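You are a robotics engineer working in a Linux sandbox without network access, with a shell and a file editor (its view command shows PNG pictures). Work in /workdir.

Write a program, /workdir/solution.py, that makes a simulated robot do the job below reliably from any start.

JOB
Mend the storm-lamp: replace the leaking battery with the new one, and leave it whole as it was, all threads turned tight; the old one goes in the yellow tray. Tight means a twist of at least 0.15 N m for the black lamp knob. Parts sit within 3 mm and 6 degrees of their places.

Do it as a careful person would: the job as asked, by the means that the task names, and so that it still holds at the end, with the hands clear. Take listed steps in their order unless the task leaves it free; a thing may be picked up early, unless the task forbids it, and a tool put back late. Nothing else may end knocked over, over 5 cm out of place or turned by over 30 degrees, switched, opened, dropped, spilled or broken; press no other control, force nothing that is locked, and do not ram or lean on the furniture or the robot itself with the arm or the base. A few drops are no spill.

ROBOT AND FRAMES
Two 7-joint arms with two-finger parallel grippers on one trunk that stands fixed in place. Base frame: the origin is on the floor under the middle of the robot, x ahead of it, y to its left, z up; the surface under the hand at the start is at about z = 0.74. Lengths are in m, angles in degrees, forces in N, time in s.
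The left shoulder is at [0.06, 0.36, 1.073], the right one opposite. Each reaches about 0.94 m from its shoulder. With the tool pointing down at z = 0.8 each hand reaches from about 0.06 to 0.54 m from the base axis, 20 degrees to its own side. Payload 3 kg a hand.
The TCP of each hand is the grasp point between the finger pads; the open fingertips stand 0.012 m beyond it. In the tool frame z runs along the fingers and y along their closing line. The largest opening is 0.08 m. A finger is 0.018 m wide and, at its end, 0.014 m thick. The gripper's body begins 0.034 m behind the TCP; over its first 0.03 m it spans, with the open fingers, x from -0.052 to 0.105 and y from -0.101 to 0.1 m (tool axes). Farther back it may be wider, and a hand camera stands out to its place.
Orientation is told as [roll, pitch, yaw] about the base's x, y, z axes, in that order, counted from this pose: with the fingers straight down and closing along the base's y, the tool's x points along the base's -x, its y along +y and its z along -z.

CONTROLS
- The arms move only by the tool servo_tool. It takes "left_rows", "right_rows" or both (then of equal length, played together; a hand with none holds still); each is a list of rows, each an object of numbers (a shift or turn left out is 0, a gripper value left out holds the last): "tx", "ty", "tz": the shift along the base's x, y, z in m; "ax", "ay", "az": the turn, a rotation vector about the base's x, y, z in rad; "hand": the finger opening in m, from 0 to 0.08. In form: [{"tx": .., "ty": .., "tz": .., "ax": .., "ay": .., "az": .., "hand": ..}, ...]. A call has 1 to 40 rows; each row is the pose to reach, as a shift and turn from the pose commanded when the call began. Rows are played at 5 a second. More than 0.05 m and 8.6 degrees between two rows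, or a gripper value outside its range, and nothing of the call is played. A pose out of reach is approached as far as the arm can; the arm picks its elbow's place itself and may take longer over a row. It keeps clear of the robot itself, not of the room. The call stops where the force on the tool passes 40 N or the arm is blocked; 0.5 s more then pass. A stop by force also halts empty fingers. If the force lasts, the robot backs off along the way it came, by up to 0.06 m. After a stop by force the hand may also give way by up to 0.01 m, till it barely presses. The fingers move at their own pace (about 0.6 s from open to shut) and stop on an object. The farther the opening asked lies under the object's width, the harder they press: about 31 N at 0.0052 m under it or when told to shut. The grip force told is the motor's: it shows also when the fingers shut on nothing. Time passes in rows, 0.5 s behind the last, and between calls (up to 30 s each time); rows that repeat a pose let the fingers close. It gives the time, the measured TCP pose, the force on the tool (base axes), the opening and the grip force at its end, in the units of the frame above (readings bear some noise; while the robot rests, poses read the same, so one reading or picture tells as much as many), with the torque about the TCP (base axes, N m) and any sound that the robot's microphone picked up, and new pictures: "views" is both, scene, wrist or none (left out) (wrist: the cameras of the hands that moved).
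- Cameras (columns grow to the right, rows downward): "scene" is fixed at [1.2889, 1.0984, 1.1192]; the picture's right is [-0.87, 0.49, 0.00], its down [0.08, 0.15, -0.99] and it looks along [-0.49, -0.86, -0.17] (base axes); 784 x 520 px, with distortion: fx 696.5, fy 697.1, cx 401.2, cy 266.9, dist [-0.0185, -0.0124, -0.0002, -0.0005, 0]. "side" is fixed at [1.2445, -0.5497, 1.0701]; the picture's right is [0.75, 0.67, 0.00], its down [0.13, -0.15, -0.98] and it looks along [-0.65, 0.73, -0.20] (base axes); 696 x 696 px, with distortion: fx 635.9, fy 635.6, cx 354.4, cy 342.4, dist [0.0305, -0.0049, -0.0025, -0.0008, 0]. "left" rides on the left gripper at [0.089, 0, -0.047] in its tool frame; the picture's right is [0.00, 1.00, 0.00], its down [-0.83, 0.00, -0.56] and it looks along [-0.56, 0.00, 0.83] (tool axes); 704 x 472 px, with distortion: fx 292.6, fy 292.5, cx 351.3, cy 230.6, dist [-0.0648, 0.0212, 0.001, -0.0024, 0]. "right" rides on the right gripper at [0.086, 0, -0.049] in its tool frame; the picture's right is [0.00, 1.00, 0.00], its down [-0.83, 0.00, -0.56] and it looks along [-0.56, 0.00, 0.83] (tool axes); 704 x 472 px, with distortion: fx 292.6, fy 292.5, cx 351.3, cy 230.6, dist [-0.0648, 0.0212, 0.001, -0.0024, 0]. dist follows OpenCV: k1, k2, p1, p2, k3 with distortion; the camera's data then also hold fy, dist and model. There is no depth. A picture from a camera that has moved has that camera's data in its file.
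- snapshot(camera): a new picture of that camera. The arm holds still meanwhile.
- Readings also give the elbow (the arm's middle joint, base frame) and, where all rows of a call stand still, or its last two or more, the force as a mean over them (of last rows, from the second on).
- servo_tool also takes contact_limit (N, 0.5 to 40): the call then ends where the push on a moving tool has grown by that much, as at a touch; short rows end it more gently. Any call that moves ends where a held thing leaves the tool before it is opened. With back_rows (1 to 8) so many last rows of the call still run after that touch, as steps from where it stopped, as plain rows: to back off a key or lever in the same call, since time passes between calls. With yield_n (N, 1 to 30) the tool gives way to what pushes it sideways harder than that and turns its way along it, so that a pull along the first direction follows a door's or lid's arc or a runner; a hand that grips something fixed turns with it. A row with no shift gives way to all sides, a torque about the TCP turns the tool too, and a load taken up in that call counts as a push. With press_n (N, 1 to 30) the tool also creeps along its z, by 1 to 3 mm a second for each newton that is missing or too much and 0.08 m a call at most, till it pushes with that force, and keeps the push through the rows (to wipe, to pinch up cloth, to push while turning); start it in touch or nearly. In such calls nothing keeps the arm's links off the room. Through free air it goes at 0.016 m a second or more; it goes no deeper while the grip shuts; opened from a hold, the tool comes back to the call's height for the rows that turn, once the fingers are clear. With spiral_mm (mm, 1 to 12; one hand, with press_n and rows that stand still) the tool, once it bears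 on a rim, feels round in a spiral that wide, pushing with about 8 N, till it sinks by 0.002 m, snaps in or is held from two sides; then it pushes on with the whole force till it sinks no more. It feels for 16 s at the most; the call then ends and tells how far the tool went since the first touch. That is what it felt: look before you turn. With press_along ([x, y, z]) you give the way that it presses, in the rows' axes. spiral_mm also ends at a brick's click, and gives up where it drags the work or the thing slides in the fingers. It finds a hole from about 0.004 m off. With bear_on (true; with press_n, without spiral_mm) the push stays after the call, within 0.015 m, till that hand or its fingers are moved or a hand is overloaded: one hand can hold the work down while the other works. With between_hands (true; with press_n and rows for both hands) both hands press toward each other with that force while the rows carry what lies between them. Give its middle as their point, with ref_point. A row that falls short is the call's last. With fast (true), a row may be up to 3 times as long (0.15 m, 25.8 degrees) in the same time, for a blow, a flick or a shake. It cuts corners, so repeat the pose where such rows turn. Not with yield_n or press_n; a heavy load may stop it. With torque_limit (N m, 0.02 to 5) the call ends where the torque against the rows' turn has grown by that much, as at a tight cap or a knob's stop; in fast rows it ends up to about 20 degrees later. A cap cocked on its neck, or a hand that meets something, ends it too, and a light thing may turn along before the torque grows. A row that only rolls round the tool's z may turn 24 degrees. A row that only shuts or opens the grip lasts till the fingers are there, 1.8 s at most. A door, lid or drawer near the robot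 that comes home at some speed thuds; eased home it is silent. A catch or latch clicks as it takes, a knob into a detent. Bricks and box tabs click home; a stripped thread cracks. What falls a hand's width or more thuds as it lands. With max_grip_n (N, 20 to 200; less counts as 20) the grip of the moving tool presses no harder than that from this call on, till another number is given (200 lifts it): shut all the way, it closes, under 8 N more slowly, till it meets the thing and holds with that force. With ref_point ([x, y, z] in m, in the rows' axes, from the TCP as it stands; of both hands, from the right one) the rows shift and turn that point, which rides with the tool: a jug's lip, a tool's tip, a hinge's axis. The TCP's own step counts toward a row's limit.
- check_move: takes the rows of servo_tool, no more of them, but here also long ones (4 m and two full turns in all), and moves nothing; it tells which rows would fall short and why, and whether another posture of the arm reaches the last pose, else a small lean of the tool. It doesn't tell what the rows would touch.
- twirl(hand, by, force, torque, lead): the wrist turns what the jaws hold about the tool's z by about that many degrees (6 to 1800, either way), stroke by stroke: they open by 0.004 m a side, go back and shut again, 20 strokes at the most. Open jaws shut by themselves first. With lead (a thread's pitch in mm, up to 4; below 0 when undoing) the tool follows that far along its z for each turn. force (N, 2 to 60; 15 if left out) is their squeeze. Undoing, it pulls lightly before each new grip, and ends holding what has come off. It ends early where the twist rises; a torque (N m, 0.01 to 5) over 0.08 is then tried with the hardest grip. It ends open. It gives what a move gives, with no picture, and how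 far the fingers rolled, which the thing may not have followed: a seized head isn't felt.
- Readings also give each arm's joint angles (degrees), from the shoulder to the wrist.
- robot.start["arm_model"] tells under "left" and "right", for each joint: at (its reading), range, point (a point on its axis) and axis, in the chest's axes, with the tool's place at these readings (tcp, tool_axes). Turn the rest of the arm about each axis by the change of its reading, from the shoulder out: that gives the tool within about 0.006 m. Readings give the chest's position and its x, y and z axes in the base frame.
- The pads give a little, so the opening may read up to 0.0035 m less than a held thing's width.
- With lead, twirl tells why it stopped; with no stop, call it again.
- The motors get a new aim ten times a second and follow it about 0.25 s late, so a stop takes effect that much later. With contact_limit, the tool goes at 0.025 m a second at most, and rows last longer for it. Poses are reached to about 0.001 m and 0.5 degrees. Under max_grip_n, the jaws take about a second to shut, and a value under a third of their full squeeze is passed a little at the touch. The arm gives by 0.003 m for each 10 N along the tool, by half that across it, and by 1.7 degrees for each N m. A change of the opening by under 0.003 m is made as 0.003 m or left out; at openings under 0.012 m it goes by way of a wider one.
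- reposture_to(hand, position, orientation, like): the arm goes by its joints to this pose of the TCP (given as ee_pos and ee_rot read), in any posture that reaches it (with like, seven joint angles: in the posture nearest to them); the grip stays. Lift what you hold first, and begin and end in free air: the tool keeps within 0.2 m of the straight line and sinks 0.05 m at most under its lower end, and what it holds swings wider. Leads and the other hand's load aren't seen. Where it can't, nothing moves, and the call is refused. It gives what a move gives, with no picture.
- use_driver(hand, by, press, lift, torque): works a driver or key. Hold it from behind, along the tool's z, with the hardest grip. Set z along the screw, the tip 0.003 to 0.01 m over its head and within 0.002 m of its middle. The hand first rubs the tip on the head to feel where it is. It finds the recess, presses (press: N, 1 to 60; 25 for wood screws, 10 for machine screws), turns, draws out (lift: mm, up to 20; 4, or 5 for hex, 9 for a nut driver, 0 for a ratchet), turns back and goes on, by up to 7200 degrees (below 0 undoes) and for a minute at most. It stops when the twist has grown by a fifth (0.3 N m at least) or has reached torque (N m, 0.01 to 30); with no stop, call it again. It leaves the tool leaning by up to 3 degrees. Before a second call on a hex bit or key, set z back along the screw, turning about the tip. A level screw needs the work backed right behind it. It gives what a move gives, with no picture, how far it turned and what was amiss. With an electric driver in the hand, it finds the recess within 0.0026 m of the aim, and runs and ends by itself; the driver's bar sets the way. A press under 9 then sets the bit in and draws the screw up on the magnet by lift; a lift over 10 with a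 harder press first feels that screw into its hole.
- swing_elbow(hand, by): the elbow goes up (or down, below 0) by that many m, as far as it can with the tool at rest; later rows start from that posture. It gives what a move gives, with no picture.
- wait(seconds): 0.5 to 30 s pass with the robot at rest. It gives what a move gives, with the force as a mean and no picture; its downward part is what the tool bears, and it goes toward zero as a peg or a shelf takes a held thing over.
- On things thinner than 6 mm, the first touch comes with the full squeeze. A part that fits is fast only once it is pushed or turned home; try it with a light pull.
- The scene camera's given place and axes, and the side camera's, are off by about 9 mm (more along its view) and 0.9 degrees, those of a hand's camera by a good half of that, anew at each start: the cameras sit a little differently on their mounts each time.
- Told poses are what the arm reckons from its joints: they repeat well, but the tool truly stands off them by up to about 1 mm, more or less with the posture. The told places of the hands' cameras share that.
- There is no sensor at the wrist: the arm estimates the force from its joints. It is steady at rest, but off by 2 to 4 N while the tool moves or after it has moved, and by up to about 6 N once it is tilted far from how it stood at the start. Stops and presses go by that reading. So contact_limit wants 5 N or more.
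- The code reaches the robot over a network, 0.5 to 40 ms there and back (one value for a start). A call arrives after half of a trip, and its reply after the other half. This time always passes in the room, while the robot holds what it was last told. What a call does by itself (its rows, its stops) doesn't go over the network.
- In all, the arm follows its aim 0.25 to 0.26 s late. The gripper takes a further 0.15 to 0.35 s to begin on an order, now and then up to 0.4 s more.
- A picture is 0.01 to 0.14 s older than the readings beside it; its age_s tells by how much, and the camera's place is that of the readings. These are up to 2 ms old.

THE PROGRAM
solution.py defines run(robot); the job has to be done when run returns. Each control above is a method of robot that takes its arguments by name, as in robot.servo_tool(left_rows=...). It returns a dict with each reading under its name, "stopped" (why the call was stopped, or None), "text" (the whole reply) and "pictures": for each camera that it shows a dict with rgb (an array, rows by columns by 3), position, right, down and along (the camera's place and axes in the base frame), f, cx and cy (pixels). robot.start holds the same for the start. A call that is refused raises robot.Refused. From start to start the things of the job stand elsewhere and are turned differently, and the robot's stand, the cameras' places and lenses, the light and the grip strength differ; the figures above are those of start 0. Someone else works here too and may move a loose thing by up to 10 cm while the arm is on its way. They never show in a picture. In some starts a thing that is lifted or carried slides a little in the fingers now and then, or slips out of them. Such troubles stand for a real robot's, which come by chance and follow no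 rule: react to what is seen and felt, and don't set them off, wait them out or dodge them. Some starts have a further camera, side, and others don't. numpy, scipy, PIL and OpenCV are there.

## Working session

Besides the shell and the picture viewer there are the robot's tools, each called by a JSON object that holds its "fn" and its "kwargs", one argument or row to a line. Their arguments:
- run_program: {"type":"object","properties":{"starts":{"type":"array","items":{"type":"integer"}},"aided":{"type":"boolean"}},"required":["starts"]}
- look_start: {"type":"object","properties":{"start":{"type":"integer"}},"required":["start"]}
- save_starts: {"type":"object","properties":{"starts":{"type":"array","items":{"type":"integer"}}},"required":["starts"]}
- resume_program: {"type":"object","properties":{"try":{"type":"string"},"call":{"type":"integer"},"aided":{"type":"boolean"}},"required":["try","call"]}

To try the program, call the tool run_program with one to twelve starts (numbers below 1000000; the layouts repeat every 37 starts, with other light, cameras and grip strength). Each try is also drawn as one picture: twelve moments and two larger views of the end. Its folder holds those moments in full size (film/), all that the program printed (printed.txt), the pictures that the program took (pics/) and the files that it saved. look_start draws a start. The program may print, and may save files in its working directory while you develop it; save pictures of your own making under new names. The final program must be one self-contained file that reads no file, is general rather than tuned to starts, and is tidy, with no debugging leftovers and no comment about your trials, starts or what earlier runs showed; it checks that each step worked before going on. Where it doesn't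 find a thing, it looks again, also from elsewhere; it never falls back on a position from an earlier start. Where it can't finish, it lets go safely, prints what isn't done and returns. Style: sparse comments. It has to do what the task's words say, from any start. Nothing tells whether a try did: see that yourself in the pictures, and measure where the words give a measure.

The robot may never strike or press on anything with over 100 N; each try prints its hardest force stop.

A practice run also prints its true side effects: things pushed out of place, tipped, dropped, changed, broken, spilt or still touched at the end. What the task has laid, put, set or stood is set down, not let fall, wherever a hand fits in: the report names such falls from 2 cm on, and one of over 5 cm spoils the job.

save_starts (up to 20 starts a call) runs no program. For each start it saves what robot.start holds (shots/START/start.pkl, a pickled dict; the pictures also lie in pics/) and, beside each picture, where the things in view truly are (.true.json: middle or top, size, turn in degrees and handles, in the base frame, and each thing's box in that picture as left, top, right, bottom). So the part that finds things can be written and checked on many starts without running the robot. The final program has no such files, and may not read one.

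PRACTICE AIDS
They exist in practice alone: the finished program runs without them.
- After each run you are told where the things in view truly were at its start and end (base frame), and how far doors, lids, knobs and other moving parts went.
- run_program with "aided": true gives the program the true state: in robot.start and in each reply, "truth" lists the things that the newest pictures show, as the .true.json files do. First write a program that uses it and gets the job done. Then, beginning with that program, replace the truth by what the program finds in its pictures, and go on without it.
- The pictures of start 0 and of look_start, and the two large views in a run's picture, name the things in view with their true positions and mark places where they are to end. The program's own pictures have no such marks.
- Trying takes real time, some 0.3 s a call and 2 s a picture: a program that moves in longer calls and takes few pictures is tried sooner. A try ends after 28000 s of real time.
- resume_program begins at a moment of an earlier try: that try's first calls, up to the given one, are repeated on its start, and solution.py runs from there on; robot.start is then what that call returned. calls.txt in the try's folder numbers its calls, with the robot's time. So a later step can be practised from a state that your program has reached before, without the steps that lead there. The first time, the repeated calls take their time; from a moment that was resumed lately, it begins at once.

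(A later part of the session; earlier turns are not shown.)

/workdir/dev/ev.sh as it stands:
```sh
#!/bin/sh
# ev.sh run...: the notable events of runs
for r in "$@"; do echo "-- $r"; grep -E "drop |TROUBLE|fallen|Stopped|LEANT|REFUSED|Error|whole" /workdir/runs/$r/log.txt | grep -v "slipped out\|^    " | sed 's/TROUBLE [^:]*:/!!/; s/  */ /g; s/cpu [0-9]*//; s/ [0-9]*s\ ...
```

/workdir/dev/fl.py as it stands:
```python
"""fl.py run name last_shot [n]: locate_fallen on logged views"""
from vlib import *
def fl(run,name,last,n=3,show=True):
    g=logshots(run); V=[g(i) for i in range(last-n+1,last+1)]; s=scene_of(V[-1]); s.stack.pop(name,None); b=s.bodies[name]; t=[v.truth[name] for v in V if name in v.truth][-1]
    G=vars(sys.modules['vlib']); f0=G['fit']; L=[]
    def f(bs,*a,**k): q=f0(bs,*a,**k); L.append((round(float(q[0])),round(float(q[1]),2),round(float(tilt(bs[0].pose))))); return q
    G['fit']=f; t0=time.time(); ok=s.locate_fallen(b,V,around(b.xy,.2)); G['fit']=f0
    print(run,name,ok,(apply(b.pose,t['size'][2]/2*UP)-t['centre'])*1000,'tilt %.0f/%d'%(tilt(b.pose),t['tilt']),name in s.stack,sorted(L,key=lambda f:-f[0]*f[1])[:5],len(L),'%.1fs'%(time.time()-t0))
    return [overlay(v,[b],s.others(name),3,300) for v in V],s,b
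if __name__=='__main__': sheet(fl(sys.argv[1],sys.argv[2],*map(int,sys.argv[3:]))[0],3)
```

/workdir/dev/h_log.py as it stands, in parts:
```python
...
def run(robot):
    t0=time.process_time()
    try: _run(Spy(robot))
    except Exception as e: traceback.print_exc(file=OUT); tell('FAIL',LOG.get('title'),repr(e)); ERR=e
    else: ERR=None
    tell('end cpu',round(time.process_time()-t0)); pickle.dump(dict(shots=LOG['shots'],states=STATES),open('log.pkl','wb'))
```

```bash
cd /workdir
dev/ev.sh 037_start38 037_start41 037_start43 037_start44 037_start47 037_start49
```

```text
-- 037_start38
[124] drop knob z 0.191
[149] drop hood z 0.158
[162] #29 fallen True 3 hood [ 0.5 -0.3 0.5] tilt 0.0/0 True [(311, 0.95)] 
[191] drop globe z 0.201
[204] #39 fallen True 3 globe [ 1.5 0.5 -0.4] tilt 1.0/0 True [(164, 0.67)] 
[235] drop housing z 0.111
[249] #49 fallen True 3 housing [0.2 0.1 0. ] tilt 0.0/0 True [(350, 0.9)] 
[305] drop old battery z 0.107
[319] #64 fallen True 3 old battery [ 1.1 0. -0. ] tilt 0.0/0 True [(80, 0.98)] 
[404] drop new battery z 0.019
[430] !! the new battery does not go into its place < [0.69, 0.37, 0.84]
[454] !! the new battery does not go into its place < [0.74, 0.01, 0.84]
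[477] !! the new battery does not go into its place < [0.71, 0.03, 0.84]
[499] !! the new battery does not go into its place < [0.74, -0.03, 0.84]
[520] !! the new battery does not go into its place < [0.71, -0.02, 0.84]
[544] !! the new battery does not go into its place < [0.67, 0.32, 0.84]
[568] !! the new battery does not go into its place < [0.78, 0.01, 0.84]
[578] Stopped because the new battery does not go into its place. Not done: putting the new battery in, turning the 
-- 037_start41
[123] !! the left arm can't reach [0.6 0.5 0.8] < [0.69, 0.23, 0.95]
[123] !! there is no room for the knob < [0.69, 0.23, 0.95]
[123] !! there is no room for the knob < [0.69, 0.23, 0.95]
[123] !! there is no room for the knob < [0.69, 0.23, 0.95]
[123] !! there is no room for the knob < [0.69, 0.23, 0.95]
[123] !! there is no room for the knob < [0.69, 0.23, 0.95]
[123] !! there is no room for the knob < [0.69, 0.23, 0.95]
[131] Stopped because there is no room for the knob. Not done: taking the knob off, taking the hood off, taking the 
-- 037_start43
[221] drop old battery z 0.059
[236] #47 fallen True 3 old battery [-3.7 0.8 -4. ] tilt 90.0/0 False [(78, 0.66)] 
[252] REFUSED reposture_to reposture<travel<lower<x_lower it found no way there; nothing moved
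[253] REFUSED reposture_to reposture<travel<lower<x_lower it found no way there; nothing moved
[254] REFUSED reposture_to reposture<travel<lower<x_lower it found no way there; nothing moved
[255] REFUSED reposture_to reposture<travel<lower<x_lower it found no way there; nothing moved
[257] REFUSED reposture_to reposture<travel<lower<x_lower it found no way there; nothing moved
[275] #54 fallen True 3 old battery [ 0.8 0.4 -0. ] tilt 90.0/90 False [(101, 0.76)] 
[292] REFUSED reposture_to reposture<travel<lower<x_lower it found no way there; nothing moved
[308] #62 fallen True 3 old battery [0.9 0.2 0. ] tilt 0.0/0 False [(91, 0.78)] 
[374] drop new battery z 0.059
[383] #76 fallen True 2 new battery [ 1.5 -1.7 0.9] tilt 4.0/0 False [(65, 0.88)] 
[450] drop housing z 0.035
[461] #96 fallen True 3 housing [ 0.1 -0.3 -0. ] tilt 0.0/0 False [(322, 0.84)] 
[517] drop globe z 0.207
[530] #112 fallen True 3 globe [ 0.4 -0.8 0. ] tilt 90.0/90 False [(342, 0.67)] 
[559] #119 fallen True 3 globe [ 0.4 -0.1 -3.3] tilt 0.5/0 False [(303, 0.72)] 
[592] drop hood z 0.038
[605] #129 fallen True 3 hood [0.7 0.9 0.5] tilt 0.0/0 False [(203, 0.82)] 
[655] drop knob z 0.050
[666] #144 fallen True 3 knob [ 0.1 -1.5 2.6] tilt 13.5/0 False [(62, 0.75)] 
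[856] The lamp is whole
-- 037_start44
[125] drop knob z 0.060
[137] #25 fallen True 3 knob [-0.4 0.6 0.5] tilt 180.0/180 False [(98, 0.84)] 
[167] #32 fallen True 3 knob [-0.9 1.5 -1.9] tilt 67.9/68 False [(92, 0.8)] 
[194] #39 fallen True 3 knob [-0.8 0.5 0.5] tilt 0.0/0 False [(76, 0.99)] 
[211] drop hood z 0.060
[221] #45 fallen True 3 hood [-0.6 -0. 0.5] tilt 0.0/0 False [(232, 0.9)] 
[264] drop globe z 0.197
[275] #58 fallen True 3 globe [-0.3 -0.1 -1.5] tilt 0.6/0 True [(174, 0.63)] 
[334] drop old battery z 0.087
[351] #75 fallen True 3 old battery [ 1.4 2.4 -2.5] tilt 9.5/0 False [(85, 0.65)] 
[357] !! the left arm can't move the old battery where it has to go < [0.35, 0.56, 1.22]
[366] #77 fallen True 2 old battery [ 0.9 -0.8 5. ] tilt 90.0/0 False [(74, 0.86)] 
[370] !! the right arm can't move the old battery where it has to go < [0.35, -0.56, 1.22]
[383] #80 fallen True 3 old battery [-0.6 0.4 0. ] tilt 0.0/0 True [(80, 0.93)] 
[447] drop old battery z 0.064
[458] #97 fallen True 3 old battery [-0.4 1.6 -0. ] tilt 90.0/90 False [(95, 0.89)] 
[486] #104 fallen True 3 old battery [-0.4 -0.7 3.2] tilt 6.4/0 False [(88, 0.78)] 
[538] drop new battery z 0.052
[548] #119 fallen True 3 new battery [-1. 0.6 -0. ] tilt 0.0/0 False [(98, 0.9)] 
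[578] drop new battery z 0.060
[589] #130 fallen True 3 new battery [-0.4 -0.1 -0.8] tilt 90.5/90 False [(125, 0.95)] 
[596] !! the left arm can't move the new battery where it has to go < [0.35, 0.56, 1.22]
[601] #131 fallen True 1 new battery [ 0.2 0.7 -0.1] tilt 85.4/90 False [(45, 1.0)] 
[641] #140 fallen True 3 new battery [-1.9 -0.2 -0.8] tilt 4.0/0 False [(103, 0.96)] 
[714] drop housing z 0.207
[723] #156 fallen False 3 housing [104.8 155.8 12. ] tilt 0.0/125 False [(82, 0.3)] 
[742] #162 fallen True 6 housing [-0.8 -0.2 0.2] tilt 124.0/125 False [(190, 0.76)] 
[754] #165 fallen True 3 housing [-0.2 0.5 0.2] tilt 124.0/125 False [(346, 0.8)] 
[757] !! the left arm can't move the housing where it has to go < [0.35, 0.56, 1.22]
[763] #166 fallen True 1 housing [ 0.9 -0.8 0.2] tilt 124.0/125 False [(146, 0.97)] 
[763] !! the left arm can't move the housing where it has to go < [0.5, -0.32, 0.94]
[767] #167 fallen True 1 housing [ 0.3 -0.7 0.2] tilt 124.0/125 False [(146, 0.97)] 
[767] !! the left arm can't move the housing where it has to go < [0.51, -0.32, 0.94]
[771] #168 fallen True 1 housing [ 0.3 -0.6 0.2] tilt 124.0/125 False [(146, 0.97)] 
[771] !! the left arm can't move the housing where it has to go < [0.51, -0.32, 0.94]
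[775] #169 fallen True 1 housing [-0.2 -0.1 0.2] tilt 124.0/125 False [(147, 0.98)] 
[775] !! the left arm can't move the housing where it has to go < [0.5, -0.32, 0.94]
[782] Stopped because the left arm can't move the housing where it has to go. Not done: putting the housing back, pu
-- 037_start47
[124] drop knob z 0.196
[140] #24 fallen True 3 knob [-0.2 -0. 0.5] tilt 0.0/0 True [(115, 0.51)] 
[176] drop hood z 0.172
[189] #35 fallen True 3 hood [-0.2 0.3 0.5] tilt 0.0/0 True [(303, 0.83)] 
[311] drop old battery z 0.020
[337] drop new battery z 0.055
[347] #70 fallen True 3 new battery [-0.1 0.4 0. ] tilt 90.0/90 False [(110, 0.87)] 
[351] !! the right arm can't move the new battery where it has to go < [0.82, -0.34, 0.82]
[360] #74 fallen True 3 new battery [-0.7 -0.2 -1.8] tilt 92.4/90 False [(112, 0.84)] 
[363] !! the left arm can't move the new battery where it has to go < [0.35, 0.56, 1.22]
[384] #80 fallen True 6 new battery [-1.1 0.6 0. ] tilt 90.0/90 False [(84, 0.91)] 
[392] #83 fallen True 3 new battery [-1. 1. -2.1] tilt 87.2/90 False [(112, 0.84)] 
[395] !! the left arm can't move the new battery where it has to go < [0.35, 0.56, 1.22]
[416] #89 fallen True 6 new battery [-1.1 0.6 -0. ] tilt 90.0/90 False [(83, 0.89)] 
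[424] #92 fallen True 3 new battery [-1. 1. -2.3] tilt 88.6/90 False [(114, 0.86)] 
[427] !! the left arm can't move the new battery where it has to go < [0.35, 0.56, 1.22]
[448] #98 fallen True 6 new battery [-1.2 0.9 0. ] tilt 90.0/90 False [(83, 0.89)] 
[456] #101 fallen True 3 new battery [-1.1 0.8 -2.6] tilt 89.0/90 False [(113, 0.85)] 
[459] !! the left arm can't move the new battery where it has to go < [0.35, 0.56, 1.22]
[461] Stopped because the left arm can't move the new battery where it has to go. Not done: putting the new battery 
-- 037_start49
[124] drop knob z 0.060
[137] #25 fallen True 3 knob [-0.8 0.3 -0.1] tilt 69.6/68 False [(61, 0.72)] 
[170] #32 fallen True 3 knob [ 1. 0.2 -0.1] tilt 69.0/68 False [(86, 0.72)] 
[200] #39 fallen True 3 knob [ 0.5 -0.2 0.5] tilt 0.0/0 False [(73, 0.95)] 
[211] drop hood z 0.193
[221] #44 fallen True 3 hood [ 0.6 -0.2 0.5] tilt 0.0/0 True [(265, 0.84)] 
[263] drop globe z 0.060
[274] #56 fallen True 3 globe [0.5 0.9 0.5] tilt 0.0/0 False [(298, 0.7)] 
[346] !! the left arm can't reach [ 0.4 -0.1 0.8] < [0.78, 0.19, 0.89]
[346] !! there is no room for the old battery < [0.78, 0.19, 0.89]
[346] !! there is no room for the old battery < [0.78, 0.19, 0.89]
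[346] !! there is no room for the old battery < [0.78, 0.19, 0.89]
[346] !! there is no room for the old battery < [0.78, 0.19, 0.89]
[346] !! there is no room for the old battery < [0.78, 0.19, 0.89]
[346] !! there is no room for the old battery < [0.78, 0.19, 0.89]
[355] Stopped because there is no room for the old battery. Not done: putting the old battery in the tray, putting t
```

```bash
cd /workdir && ls -la . src dev && wc -l src/*.py && cat src/10_geometry.py src/20_model.py
```

```text
.:
total 144
drwxr-xr-x  9 agent agent  4096 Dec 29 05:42 .
drwxr-xr-x 22 root  root   4096 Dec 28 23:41 ..
drwxr-xr-x  2 agent agent  4096 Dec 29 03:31 __pycache__
-rwxr-xr-x  1 agent agent    55 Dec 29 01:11 build.sh
drwxr-xr-x  5 agent agent  4096 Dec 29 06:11 dev
-rw-r--r--  1 agent agent     0 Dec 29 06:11 log.txt
drwxr-xr-x  2 agent agent  4096 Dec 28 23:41 pics
drwxr-xr-x 80 agent agent  4096 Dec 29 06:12 runs
drwxr-xr-x 42 agent agent  4096 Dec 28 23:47 shots
-rw-r--r--  1 agent agent 95320 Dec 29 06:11 solution.py
drwxr-xr-x  2 agent agent  4096 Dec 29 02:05 src
drwxr-xr-x  3 agent agent  4096 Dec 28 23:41 start0

dev:
total 4184
drwxr-xr-x 5 agent agent    4096 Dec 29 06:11 .
drwxr-xr-x 9 agent agent    4096 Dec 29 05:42 ..
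-rw-r--r-- 1 agent agent     976 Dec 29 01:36 P.pkl
-rw-r--r-- 1 agent agent     852 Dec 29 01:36 P_old.pkl
drwxr-xr-x 2 agent agent    4096 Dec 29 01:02 all
-rw-r--r-- 1 agent agent    1099 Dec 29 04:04 armov.py
-rw-r--r-- 1 agent agent    5828 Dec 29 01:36 ba.py
-rw-r--r-- 1 agent agent     681 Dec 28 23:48 cams.py
-rw-r--r-- 1 agent agent     231 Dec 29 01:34 cu.py
-rw-r--r-- 1 agent agent     981 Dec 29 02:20 d1.py
-rw-r--r-- 1 agent agent    1159 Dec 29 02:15 db.py
-rw-r--r-- 1 agent agent    1699 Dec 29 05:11 e.py
-rw-r--r-- 1 agent agent     736 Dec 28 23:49 e1.py
-rw-r--r-- 1 agent agent    2449 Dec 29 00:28 e10.py
-rw-r--r-- 1 agent agent    1068 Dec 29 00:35 e11.py
-rw-r--r-- 1 agent agent     932 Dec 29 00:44 e12.py
-rw-r--r-- 1 agent agent     914 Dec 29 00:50 e13.py
-rw-r--r-- 1 agent agent    1764 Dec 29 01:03 e14.py
-rw-r--r-- 1 agent agent     872 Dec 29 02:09 e15.py
-rw-r--r-- 1 agent agent    1150 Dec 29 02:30 e16.py
-rw-r--r-- 1 agent agent     492 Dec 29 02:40 e17.py
-rw-r--r-- 1 agent agent     511 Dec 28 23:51 e2.py
-rw-r--r-- 1 agent agent    1297 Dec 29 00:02 e3.py
-rw-r--r-- 1 agent agent    8739 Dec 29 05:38 e36.py
-rw-r--r-- 1 agent agent     505 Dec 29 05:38 e37.py
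-rw-r--r-- 1 agent agent    6272 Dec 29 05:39 e38.py
-rw-r--r-- 1 agent agent     659 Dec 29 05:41 e39.py
-rw-r--r-- 1 agent agent     811 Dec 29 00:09 e4.py
-rw-r--r-- 1 agent agent    4965 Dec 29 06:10 e40.py
-rw-r--r-- 1 agent agent    1122 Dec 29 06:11 e41.py
-rw-r--r-- 1 agent agent    1656 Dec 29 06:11 e42.py
-rw-r--r-- 1 agent agent      93 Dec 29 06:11 e43.py
-rw-r--r-- 1 agent agent    1781 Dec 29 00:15 e5.py
-rw-r--r-- 1 agent agent    1173 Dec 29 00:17 e6.py
-rw-r--r-- 1 agent agent    1160 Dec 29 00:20 e7.py
-rw-r--r-- 1 agent agent    1157 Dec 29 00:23 e8.py
-rw-r--r-- 1 agent agent     931 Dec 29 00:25 e9.py
-rw-r--r-- 1 agent agent     399 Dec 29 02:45 ed.py
-rwxr-xr-x 1 agent agent     317 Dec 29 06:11 ev.sh
-rw-r--r-- 1 agent agent    4853 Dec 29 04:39 f0.txt
-rw-r--r-- 1 agent agent    2133 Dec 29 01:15 f1.py
-rw-r--r-- 1 agent agent    4565 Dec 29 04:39 f1.txt
-rw-r--r-- 1 agent agent     272 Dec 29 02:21 f_a.txt
-rw-r--r-- 1 agent agent     517 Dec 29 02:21 f_b.txt
-rw-r--r-- 1 agent agent    4762 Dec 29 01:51 fa.txt
-rw-r--r-- 1 agent agent    5013 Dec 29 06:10 fake.py
-rw-r--r-- 1 agent agent    3527 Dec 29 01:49 fb.txt
-rw-r--r-- 1 agent agent     918 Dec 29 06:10 fl.py
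-rw-r--r-- 1 agent agent     582 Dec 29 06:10 fl2.py
-rw-r--r-- 1 agent agent    8023 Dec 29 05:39 h_log.py
-rw-r--r-- 1 agent agent    1839 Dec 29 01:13 h_survey.py
-rw-r--r-- 1 agent agent     611 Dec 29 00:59 k1.py
-rw-r--r-- 1 agent agent    1765 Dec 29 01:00 k2.py
-rw-r--r-- 1 agent agent    1320 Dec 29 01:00 k3.py
-rw-r--r-- 1 agent agent    1166 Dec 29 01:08 k4.py
-rw-r--r-- 1 agent agent    3462 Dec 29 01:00 kin.py
-rw-r--r-- 1 agent agent   72391 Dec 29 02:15 layouts.json
-rw-r--r-- 1 agent agent     651 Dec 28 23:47 leaf.py
-rw-r--r-- 1 agent agent     688 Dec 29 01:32 lf2.py
-rwxr-xr-x 1 agent agent     236 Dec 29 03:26 lg.sh
-rw-r--r-- 1 agent agent  291655 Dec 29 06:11 m.png
-rw-r--r-- 1 agent agent 3515269 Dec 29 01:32 m2.png
-rw-r--r-- 1 agent agent     278 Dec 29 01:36 m7.pkl
-rw-r--r-- 1 agent agent     653 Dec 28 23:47 mont.py
-rw-r--r-- 1 agent agent     516 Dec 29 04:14 p2.py
-rw-r--r-- 1 agent agent     491 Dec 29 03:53 p_state.py
-rw-r--r-- 1 agent agent     655 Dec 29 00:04 pm.py
-rw-r--r-- 1 agent agent     810 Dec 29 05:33 r62.py
-rw-r--r-- 1 agent agent     536 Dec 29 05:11 res.py
-rw-r--r-- 1 agent agent     638 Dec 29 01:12 sm.py
drwxr-xr-x 2 agent agent    4096 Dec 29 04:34 src_029
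drwxr-xr-x 2 agent agent    4096 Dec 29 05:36 src_035
-rw-r--r-- 1 agent agent     764 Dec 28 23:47 summ.py
-rw-r--r-- 1 agent agent    1659 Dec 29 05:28 t1.py
-rw-r--r-- 1 agent agent     488 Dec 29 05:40 tr1.py
-rw-r--r-- 1 agent agent    1595 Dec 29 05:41 tr2.py
-rw-r--r-- 1 agent agent    1050 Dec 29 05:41 tr3.py
-rw-r--r-- 1 agent agent     736 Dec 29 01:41 tx.py
-rw-r--r-- 1 agent agent    1142 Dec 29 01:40 v1.py
-rw-r--r-- 1 agent agent    1243 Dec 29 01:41 v2.py
-rw-r--r-- 1 agent agent    2125 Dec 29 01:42 v3.py
-rw-r--r-- 1 agent agent    1082 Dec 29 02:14 v4.py
-rw-r--r-- 1 agent agent    1950 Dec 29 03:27 v5.py
-rw-r--r-- 1 agent agent    1255 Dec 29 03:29 v6.py
-rw-r--r-- 1 agent agent     667 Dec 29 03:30 v7.py
-rw-r--r-- 1 agent agent    4167 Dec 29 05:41 vlib.py
-rw-r--r-- 1 agent agent    1098 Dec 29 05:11 x_drop.py
-rw-r--r-- 1 agent agent    1268 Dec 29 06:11 x_stress.py
-rw-r--r-- 1 agent agent    2604 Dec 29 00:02 xlib.py

src:
total 104
drwxr-xr-x 2 agent agent  4096 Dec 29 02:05 .
drwxr-xr-x 9 agent agent  4096 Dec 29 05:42 ..
-rw-r--r-- 1 agent agent  3434 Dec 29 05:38 10_geometry.py
-rw-r--r-- 1 agent agent 11455 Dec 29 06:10 20_model.py
-rw-r--r-- 1 agent agent 18913 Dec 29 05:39 30_arm.py
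-rw-r--r-- 1 agent agent 13716 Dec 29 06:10 40_vision.py
-rw-r--r-- 1 agent agent 12538 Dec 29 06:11 50_scene.py
-rw-r--r-- 1 agent agent 25973 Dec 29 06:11 60_job.py
  138 src/10_geometry.py
  212 src/20_model.py
  360 src/30_arm.py
  243 src/40_vision.py
  248 src/50_scene.py
  546 src/60_job.py
 1747 total
"""Mend the storm-lamp: strip it, swap the battery, rebuild it and tighten the knob."""
import itertools
from collections import namedtuple
from contextlib import suppress
from functools import partial

import cv2
import numpy as np
from scipy import ndimage
from scipy.spatial import ConvexHull
from scipy.spatial.transform import Rotation

TABLE = 0.74
UP = np.array([0.0, 0.0, 1.0])
DOWN = np.diag([-1.0, 1.0, -1.0])


class Trouble(Exception):
    """A step could not be done. If a thing is given, it has to be found and stood somewhere else first."""

    def __init__(self, text, body=None):
        super().__init__(text)
        self.body = body


# ---------------------------------------------------------------- geometry

def rot(axis, degrees):
    angle = np.radians(np.asarray(degrees, float))
    i, j = {"x": (1, 2), "y": (2, 0), "z": (0, 1)}[axis]
    R = np.zeros(angle.shape + (3, 3))
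    R[..., 3 - i - j, 3 - i - j] = 1
    R[..., i, i] = R[..., j, j] = np.cos(angle)
    R[..., j, i] = np.sin(angle)
    R[..., i, j] = -np.sin(angle)
    return R


def rotvec(R):
    return Rotation.from_matrix(R).as_rotvec()


def rotmat(vector):
    return Rotation.from_rotvec(vector).as_matrix()


def pose(position=(0, 0, 0), R=None):
    T = np.eye(4)
    T[:3, 3] = position
    if R is not None:
        T[:3, :3] = R
    return T


def inverse(T):
    return np.linalg.inv(T)


def apply(T, points):
    return points @ T[:3, :3].T + T[:3, 3]


def shifted(T, by):
    return pose(T[:3, 3] + by, T[:3, :3])


def raised(T, by):
    return shifted(T, by * UP)


def turned(T, degrees):
    return pose(T[:3, 3], rot("z", degrees) @ T[:3, :3])


def upright(x, y, yaw=0.0, z=TABLE):
    return pose((x, y, z), rot("z", yaw))


def tool(yaw, lean=0.0):
    """Tool orientation; with a positive lean the camera is on the hand's upper side."""
    return rot("z", yaw) @ rot("y", lean) @ DOWN


def heading(T):
    return np.degrees(np.arctan2(-T[0, 1], T[1, 1]))


def lean_of(T):
    return np.degrees(np.arctan2(T[2, 0], -T[2, 2]))


def tilt(T):
    return np.degrees(np.arccos(np.clip(T[2, 2], -1, 1)))


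def wrap(degrees):
    return (degrees + 180) % 360 - 180


def norm(v):
    return np.sqrt(np.sum(np.square(v), -1))


def unit(v):
    return v / np.maximum(norm(v), 1e-12)[..., None]


def apart(A, B):
    return norm(A[:3, 3] - B[:3, 3])


def askew(A, B):
    return np.degrees(norm(rotvec(A[:3, :3].T @ B[:3, :3])))


def between(A, B, step, degrees, turn=None):
    """Poses from A (left out) to B; turn chooses the way round about the vertical."""
    if turn is None:
        turn = wrap(heading(B) - heading(A))
    swing = rotvec(rot("z", -turn) @ B[:3, :3] @ A[:3, :3].T)
    count = int(np.ceil(max(apart(A, B) / step, (abs(turn) + np.degrees(norm(swing))) / degrees, 1e-9)))
    return [pose(A[:3, 3] + t * (B[:3, 3] - A[:3, 3]), rot("z", t * turn) @ rotmat(t * swing) @ A[:3, :3])
            for t in np.arange(1, count + 1) / count]


def circle(count):
    angle = np.arange(count) * 2 * np.pi / count
    return np.stack([np.cos(angle), np.sin(angle), 0 * angle], -1)


def level_grid(low, high, cell, z):
    xs, ys = (np.arange(a, b + cell / 2, cell) for a, b in zip(low, high))
    return np.stack(np.meshgrid(xs, ys, [z], indexing="ij"), -1)[:, :, 0]


def extrude(across, along):
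    return np.hypot(np.maximum(across, 0), np.maximum(along, 0)) + np.minimum(np.maximum(across, along), 0)


# ---------------------------------------------------------------- the things on the table
# Each shape has its origin in the middle of its foot.

def block(half_x, half_y, low, high, x=0.0, y=0.0):
    return np.array([(x + i * half_x, y + j * half_y, z) for z in (low, high)
                     for i, j in ((1, 1), (-1, 1), (-1, -1), (1, -1))])


def loop(corners):
    return list(zip(corners, np.roll(corners, -1, 0)))


class Shape:
    """Convex pieces, which hide and obstruct, and the rims, walls and straight edges that a camera sees.

    marks: the heights of its plainest level edges. core: the radius within which edges have another colour.
    spots: where it is printed red. falls: how it may be turned after a fall.
    """

    def __init__(self, colour, profile=(), rims=(), pieces=(), edges=(), marks=(), core=0.0, spots=(), falls=()):
        self.colour, self.core = colour, core
        self.rims, self.edges, self.marks, self.spots = rims, edges, marks, spots
        self.drums = [(max(r0, r1), z0, z1) for (r0, z0), (r1, z1) in zip(profile, profile[1:]) if z1 > z0]
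        self.walls = [(a, b) for a, b in zip(profile, profile[1:]) if abs(b[0] - a[0]) < 0.3 * (b[1] - a[1])]
        self.boxes = [(p.min(0), p.max(0)) for p in pieces]
        cones = [np.vstack([circle(24) * r0 + z0 * UP, circle(24) * r1 + z1 * UP])
                 for (r0, z0), (r1, z1) in zip(profile, profile[1:]) if z1 > z0]
        self.planes = [np.unique(ConvexHull(p).equations.round(6), axis=0) for p in cones + list(pieces)]
        skin = [circle(int(5 + 240 * r * k)) * r * k + z * UP for r, low, high in self.drums for k in (1, 0.5)
                for z in np.linspace(low, high, 2 + int((high - low) / 0.04))[:1 if k < 1 else None]]
        skin += [np.array(list(itertools.product(*np.linspace(low, high, 3).T))) for low, high in self.boxes]
        self.skin = np.vstack(skin)
        self.corners = np.vstack(cones + list(pieces))
        self.radius, self.height = norm(self.skin[:, :2]).max(), self.skin[:, 2].max()
        self.rests = [self.lying(R) for R in (np.eye(3), *falls)]

    def lying(self, R):
        """The pose in which it lies on z = 0, turned by R."""
        return pose(-np.min(self.corners @ R[2]) * UP, R)

    def distance(self, p):
        found = [extrude(np.hypot(p[..., 0], p[..., 1]) - r, abs(p[..., 2] - (low + high) / 2) - (high - low) / 2)
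                 for r, low, high in self.drums]
        for low, high in self.boxes:
            out = np.abs(p - (low + high) / 2) - (high - low) / 2
            found.append(extrude(extrude(out[..., 0], out[..., 1]), out[..., 2]))
        return np.min(found, 0)

    def outline(self, eye, spacing):
        """Points on the edges as seen from the eye, each with its direction and a point inside the edge."""
        found = []
        for r, z in self.rims:
            ring = circle(int(np.clip(2 * np.pi * r / spacing, 10, 90)))
            found.append((ring * r + z * UP, np.cross(UP, ring), 0 * ring + z * UP))
        lines = [(a, b, inner) for inner, edges in self.edges for a, b in edges]
        for (r0, z0), (r1, z1) in self.walls:
            graze = (r0 + (r1 - r0) * (eye[2] - z0) / (z1 - z0)) / (norm(eye[:2]) + 1e-9)
            for side in (1, -1) if abs(graze) < 0.8 else ():
                out = rot("z", np.degrees(np.arctan2(eye[1], eye[0]) + side * np.arccos(graze)))[:, 0]
                lines.append((r0 * out + z0 * UP, r1 * out + z1 * UP, (z0 + z1) / 2 * UP))
        for a, b, inner in lines:
            seen = norm(np.cross(b - a, unit(eye - (a + b) / 2)))
            if seen > 0.25 * norm(b - a):
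                count = int(np.clip(seen / spacing, 1, 30))
                points = a + (0.08 + 0.84 * (np.arange(count)[:, None] + 0.5) / count) * (b - a)
                found.append((points, 0 * points + unit(b - a), 0 * points + inner))
        return [np.vstack(column) for column in zip(*found)]

    def level_edges(self, rest, spacing):
        """Points and directions of the edges to look for from above when it lies so, and the level of each."""
        eye = apply(inverse(rest), 10 * UP)
        points, along, _ = self.outline(eye, spacing)
        along, levels = along @ rest[:3, :3].T, apply(rest, points)[:, 2]
        if tilt(rest) < 1:
            keep = np.isclose(points[:, 2:], self.marks).any(1)
        else:
            keep = ~np.any([blocked(planes, points, eye, -0.0004) for planes in self.planes], 0)
            levels = np.round(levels / 0.006) * 0.006
        keep &= abs(along[:, 2]) < 0.5
        return apply(rest, points[keep]), along[keep], levels[keep].round(4)


class Leaflet(Shape):
    HALF_WIDTH = 0.21
    SECTION = np.array([(-0.0965, 0), (0.0965, 0), (0.056, 0.265)])
    RED_PRINT = [(-0.154, 0.04), (0.054, 0.04), (0.13, 0.04), (0.184, 0.04), (-0.051, 0.018), (-0.154, 0.097),
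                 (0.054, 0.097), (0.157, 0.097), (0.054, 0.19), (0.157, 0.175)]

    def __init__(self):
        corners = np.array([(x, y, z) for x in (self.HALF_WIDTH, -self.HALF_WIDTH) for y, z in self.SECTION])
        face = corners[[0, 2, 5, 3]]
        foot, slope = self.SECTION[0], unit(self.SECTION[2] - self.SECTION[0])
        disc = np.array([(0.157 + x, *(foot + (0.065 + y) * slope)) for x, y, _ in 0.047 * circle(16)])
        super().__init__(None, pieces=[corners], edges=[(face.mean(0), loop(face)), (disc.mean(0), loop(disc))],
                         marks=(0, 0.265), spots=[(x, *(foot + up * slope)) for x, up in self.RED_PRINT])

    def distance(self, p):
        edges, inside = [], True
        for a, b in loop(self.SECTION):
            e, d = b - a, p[..., 1:] - a
            edges.append(norm(d - np.clip(d @ e / (e @ e), 0, 1)[..., None] * e))
            inside = inside & (e[0] * d[..., 1] > e[1] * d[..., 0])
        return extrude(np.where(inside, -1, 1) * np.min(edges, 0), abs(p[..., 0]) - self.HALF_WIDTH)


def box_shape(colour, half_x, half_y, height, falls=()):
    c = block(half_x, half_y, 0, height)
    return Shape(colour, pieces=[c], edges=[(c.mean(0), loop(c[:4]) + loop(c[4:]) + list(zip(c[:4], c[4:])))],
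                 marks=(height,), falls=falls)


def tray_shape(half_x, half_y, height, corner):
    walls = [block(0.002, half_y, 0, height, x=side * (half_x - 0.002)) for side in (1, -1)]
    walls += [block(half_x, 0.002, 0, height, y=side * (half_y - 0.002)) for side in (1, -1)]
    edges = [(c.mean(0), [(a + corner * unit(b - a), b - corner * unit(b - a)) for a, b in loop(c)])
             for c in np.split(block(half_x, half_y, 0, height), 2)]
    return Shape("yellow", pieces=walls + [block(half_x, half_y, 0, TRAY_FLOOR)], edges=edges, marks=(height,))


ROD_TOP, PITCH, THREAD = 0.182, 0.001, 0.006
TRAY_FLOOR = 0.004
SHAPES = {
    "base": Shape("dark", [(0.0587, 0), (0.0587, 0.018), (0.054, 0.026), (0.003, 0.026), (0.003, ROD_TOP)],
                  rims=[(0.0587, 0.001), (0.0587, 0.018), (0.0472, 0.033), (0.003, ROD_TOP)], marks=(0.018,), core=0.005),
    "pocket": box_shape("dark", 0.015, 0.022, 0.008),
    "housing": Shape("red", [(0.055, 0), (0.0547, 0.0372), (0.051, 0.0415), (0.012, 0.0415), (0.012, 0.1)],
                     rims=[(0.055, 0), (0.0547, 0.0372), (0.0254, 0.0415), (0.012, 0.1), (0.0036, 0.1)],
                     marks=(0.0372,), core=0.027, falls=rot("y", [90, 124])),
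    "globe": Shape(None, [(0.029, 0), (0.029, 0.075)],
                   rims=[(0.029, 0), (0.0275, 0), (0.029, 0.075), (0.0275, 0.075)], marks=(0, 0.075),
                   falls=rot("y", [90])),
    "hood": Shape("red", [(0.025, 0), (0.025, 0.007), (0.047, 0.007), (0.047, 0.0093), (0.0149, 0.02), (0.0149, 0.0346)],
                  rims=[(0.047, 0.0093), (0.0149, 0.0346), (0.0034, 0.0346)], marks=(0.0093,), core=0.005,
                  falls=rot("y", [142, 180])),
    "knob": Shape("dark", [(0.009, 0), (0.009, 0.0125), (0.0138, 0.0125), (0.0138, 0.0224), (0.004, 0.025)],
                  rims=[(0.009, 0), (0.0138, 0.0125), (0.0138, 0.0224)], marks=(0.0125, 0.0224),
                  falls=rot("y", [69, 90, 180])),
    "old battery": box_shape(None, 0.013, 0.02, 0.034, (rot("x", 90), rot("y", 90))),
    "new battery": box_shape("blue", 0.013, 0.02, 0.034, (rot("x", 90), rot("y", 90))),
    "board": box_shape("wood", 0.06, 0.04, 0.008),
    "tray": tray_shape(0.058, 0.0435, 0.022, 0.008),
    "leaflet": Leaflet(),
}
# Where each part sits in the whole lamp, from the foot of the base.
SEATS = {"housing": pose(0.026 * UP), "globe": pose(0.068 * UP), "hood": pose(0.136 * UP), "knob": pose(0.171 * UP)}
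POCKET = pose((0.024, 0, 0.026))


class Body:
    def __init__(self, name, T):
        self.name, self.pose, self.shape = name, T, SHAPES[name]

    @property
    def xy(self):
        return self.pose[:2, 3].copy()

    @property
    def foot(self):
        return apply(self.pose, self.shape.corners)[:, 2].min()

    def local(self, points):
        return (points - self.pose[:3, 3]) @ self.pose[:3, :3]

    def distance(self, points):
        return self.shape.distance(self.local(points))


def blocked(planes, points, eye, margin):
    """Which points a convex piece, grown by the margin, hides from the eye."""
    at = points @ planes[:, :3].T + planes[:, 3] - margin
    rate = (eye - points) @ planes[:, :3].T
    t = -at / np.where(abs(rate) < 1e-12, 1e-12, rate)
    return np.where(rate < 0, t, 0).max(-1, initial=0) < np.where(rate >= 0, t, 1).min(-1, initial=1)


class World:
    """The known things, and maps of the table: each cell's bare room, and its distance from the edge and from heaps."""
    LOW, HIGH, CELL = np.array([0.2, -0.8]), np.array([1.1, 0.8]), 0.01

    def __init__(self):
        self.bodies = {}
        self.floor = TABLE + 0.29
        self.room = self.inland = self.heaps = None

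    def others(self, *names):
        return [body for body in self.bodies.values() if body.name not in names]

    def distance(self, points, skip=()):
        """Distance from the points to the nearest obstacle that is not named in skip."""
        found = [body.distance(points) for body in self.others(*skip)]
        found.append(np.full(points.shape[:-1], 1.0) if "table" in skip else points[..., 2] - self.floor)
        if self.heaps is not None:
            cells = np.moveaxis(points - np.r_[self.LOW, TABLE], -1, 0) / self.CELL
            found.append(ndimage.map_coordinates(self.heaps, cells, order=1, cval=1.0))
        return np.min(found, 0)

    def free_spots(self, body, reserved=()):
        """Bare places for a thing, each with a cost for a tight fit, for a near edge and for lying in reserved space."""
        spots = level_grid(self.LOW, self.HIGH, self.CELL, TABLE)[::2, ::2].reshape(-1, 3)
        room = np.min([self.room[::2, ::2].ravel()]
                      + [self.distance(spots + z * UP, ("table", body.name)) for z in (0.004, body.shape.height)], 0)
        room -= body.shape.radius if tilt(body.pose) < 45 else norm(body.shape.corners).max()
        cost = np.exp(-room / 0.02) + np.exp(-self.inland[::2, ::2].ravel() / 0.07)
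        spots, cost = spots[room > 0.012], cost[room > 0.012]
        if len(reserved):
            cost += 1.5 * np.any(body.shape.distance(reserved[:, :3] - spots[:, None]) < reserved[:, 3], -1)
        return spots, cost

    def shun(self, point):
        """Put nothing down near this point any more."""
        self.room[norm(level_grid(self.LOW, self.HIGH, self.CELL, TABLE)[..., :2] - point) < 0.04] = 0
```

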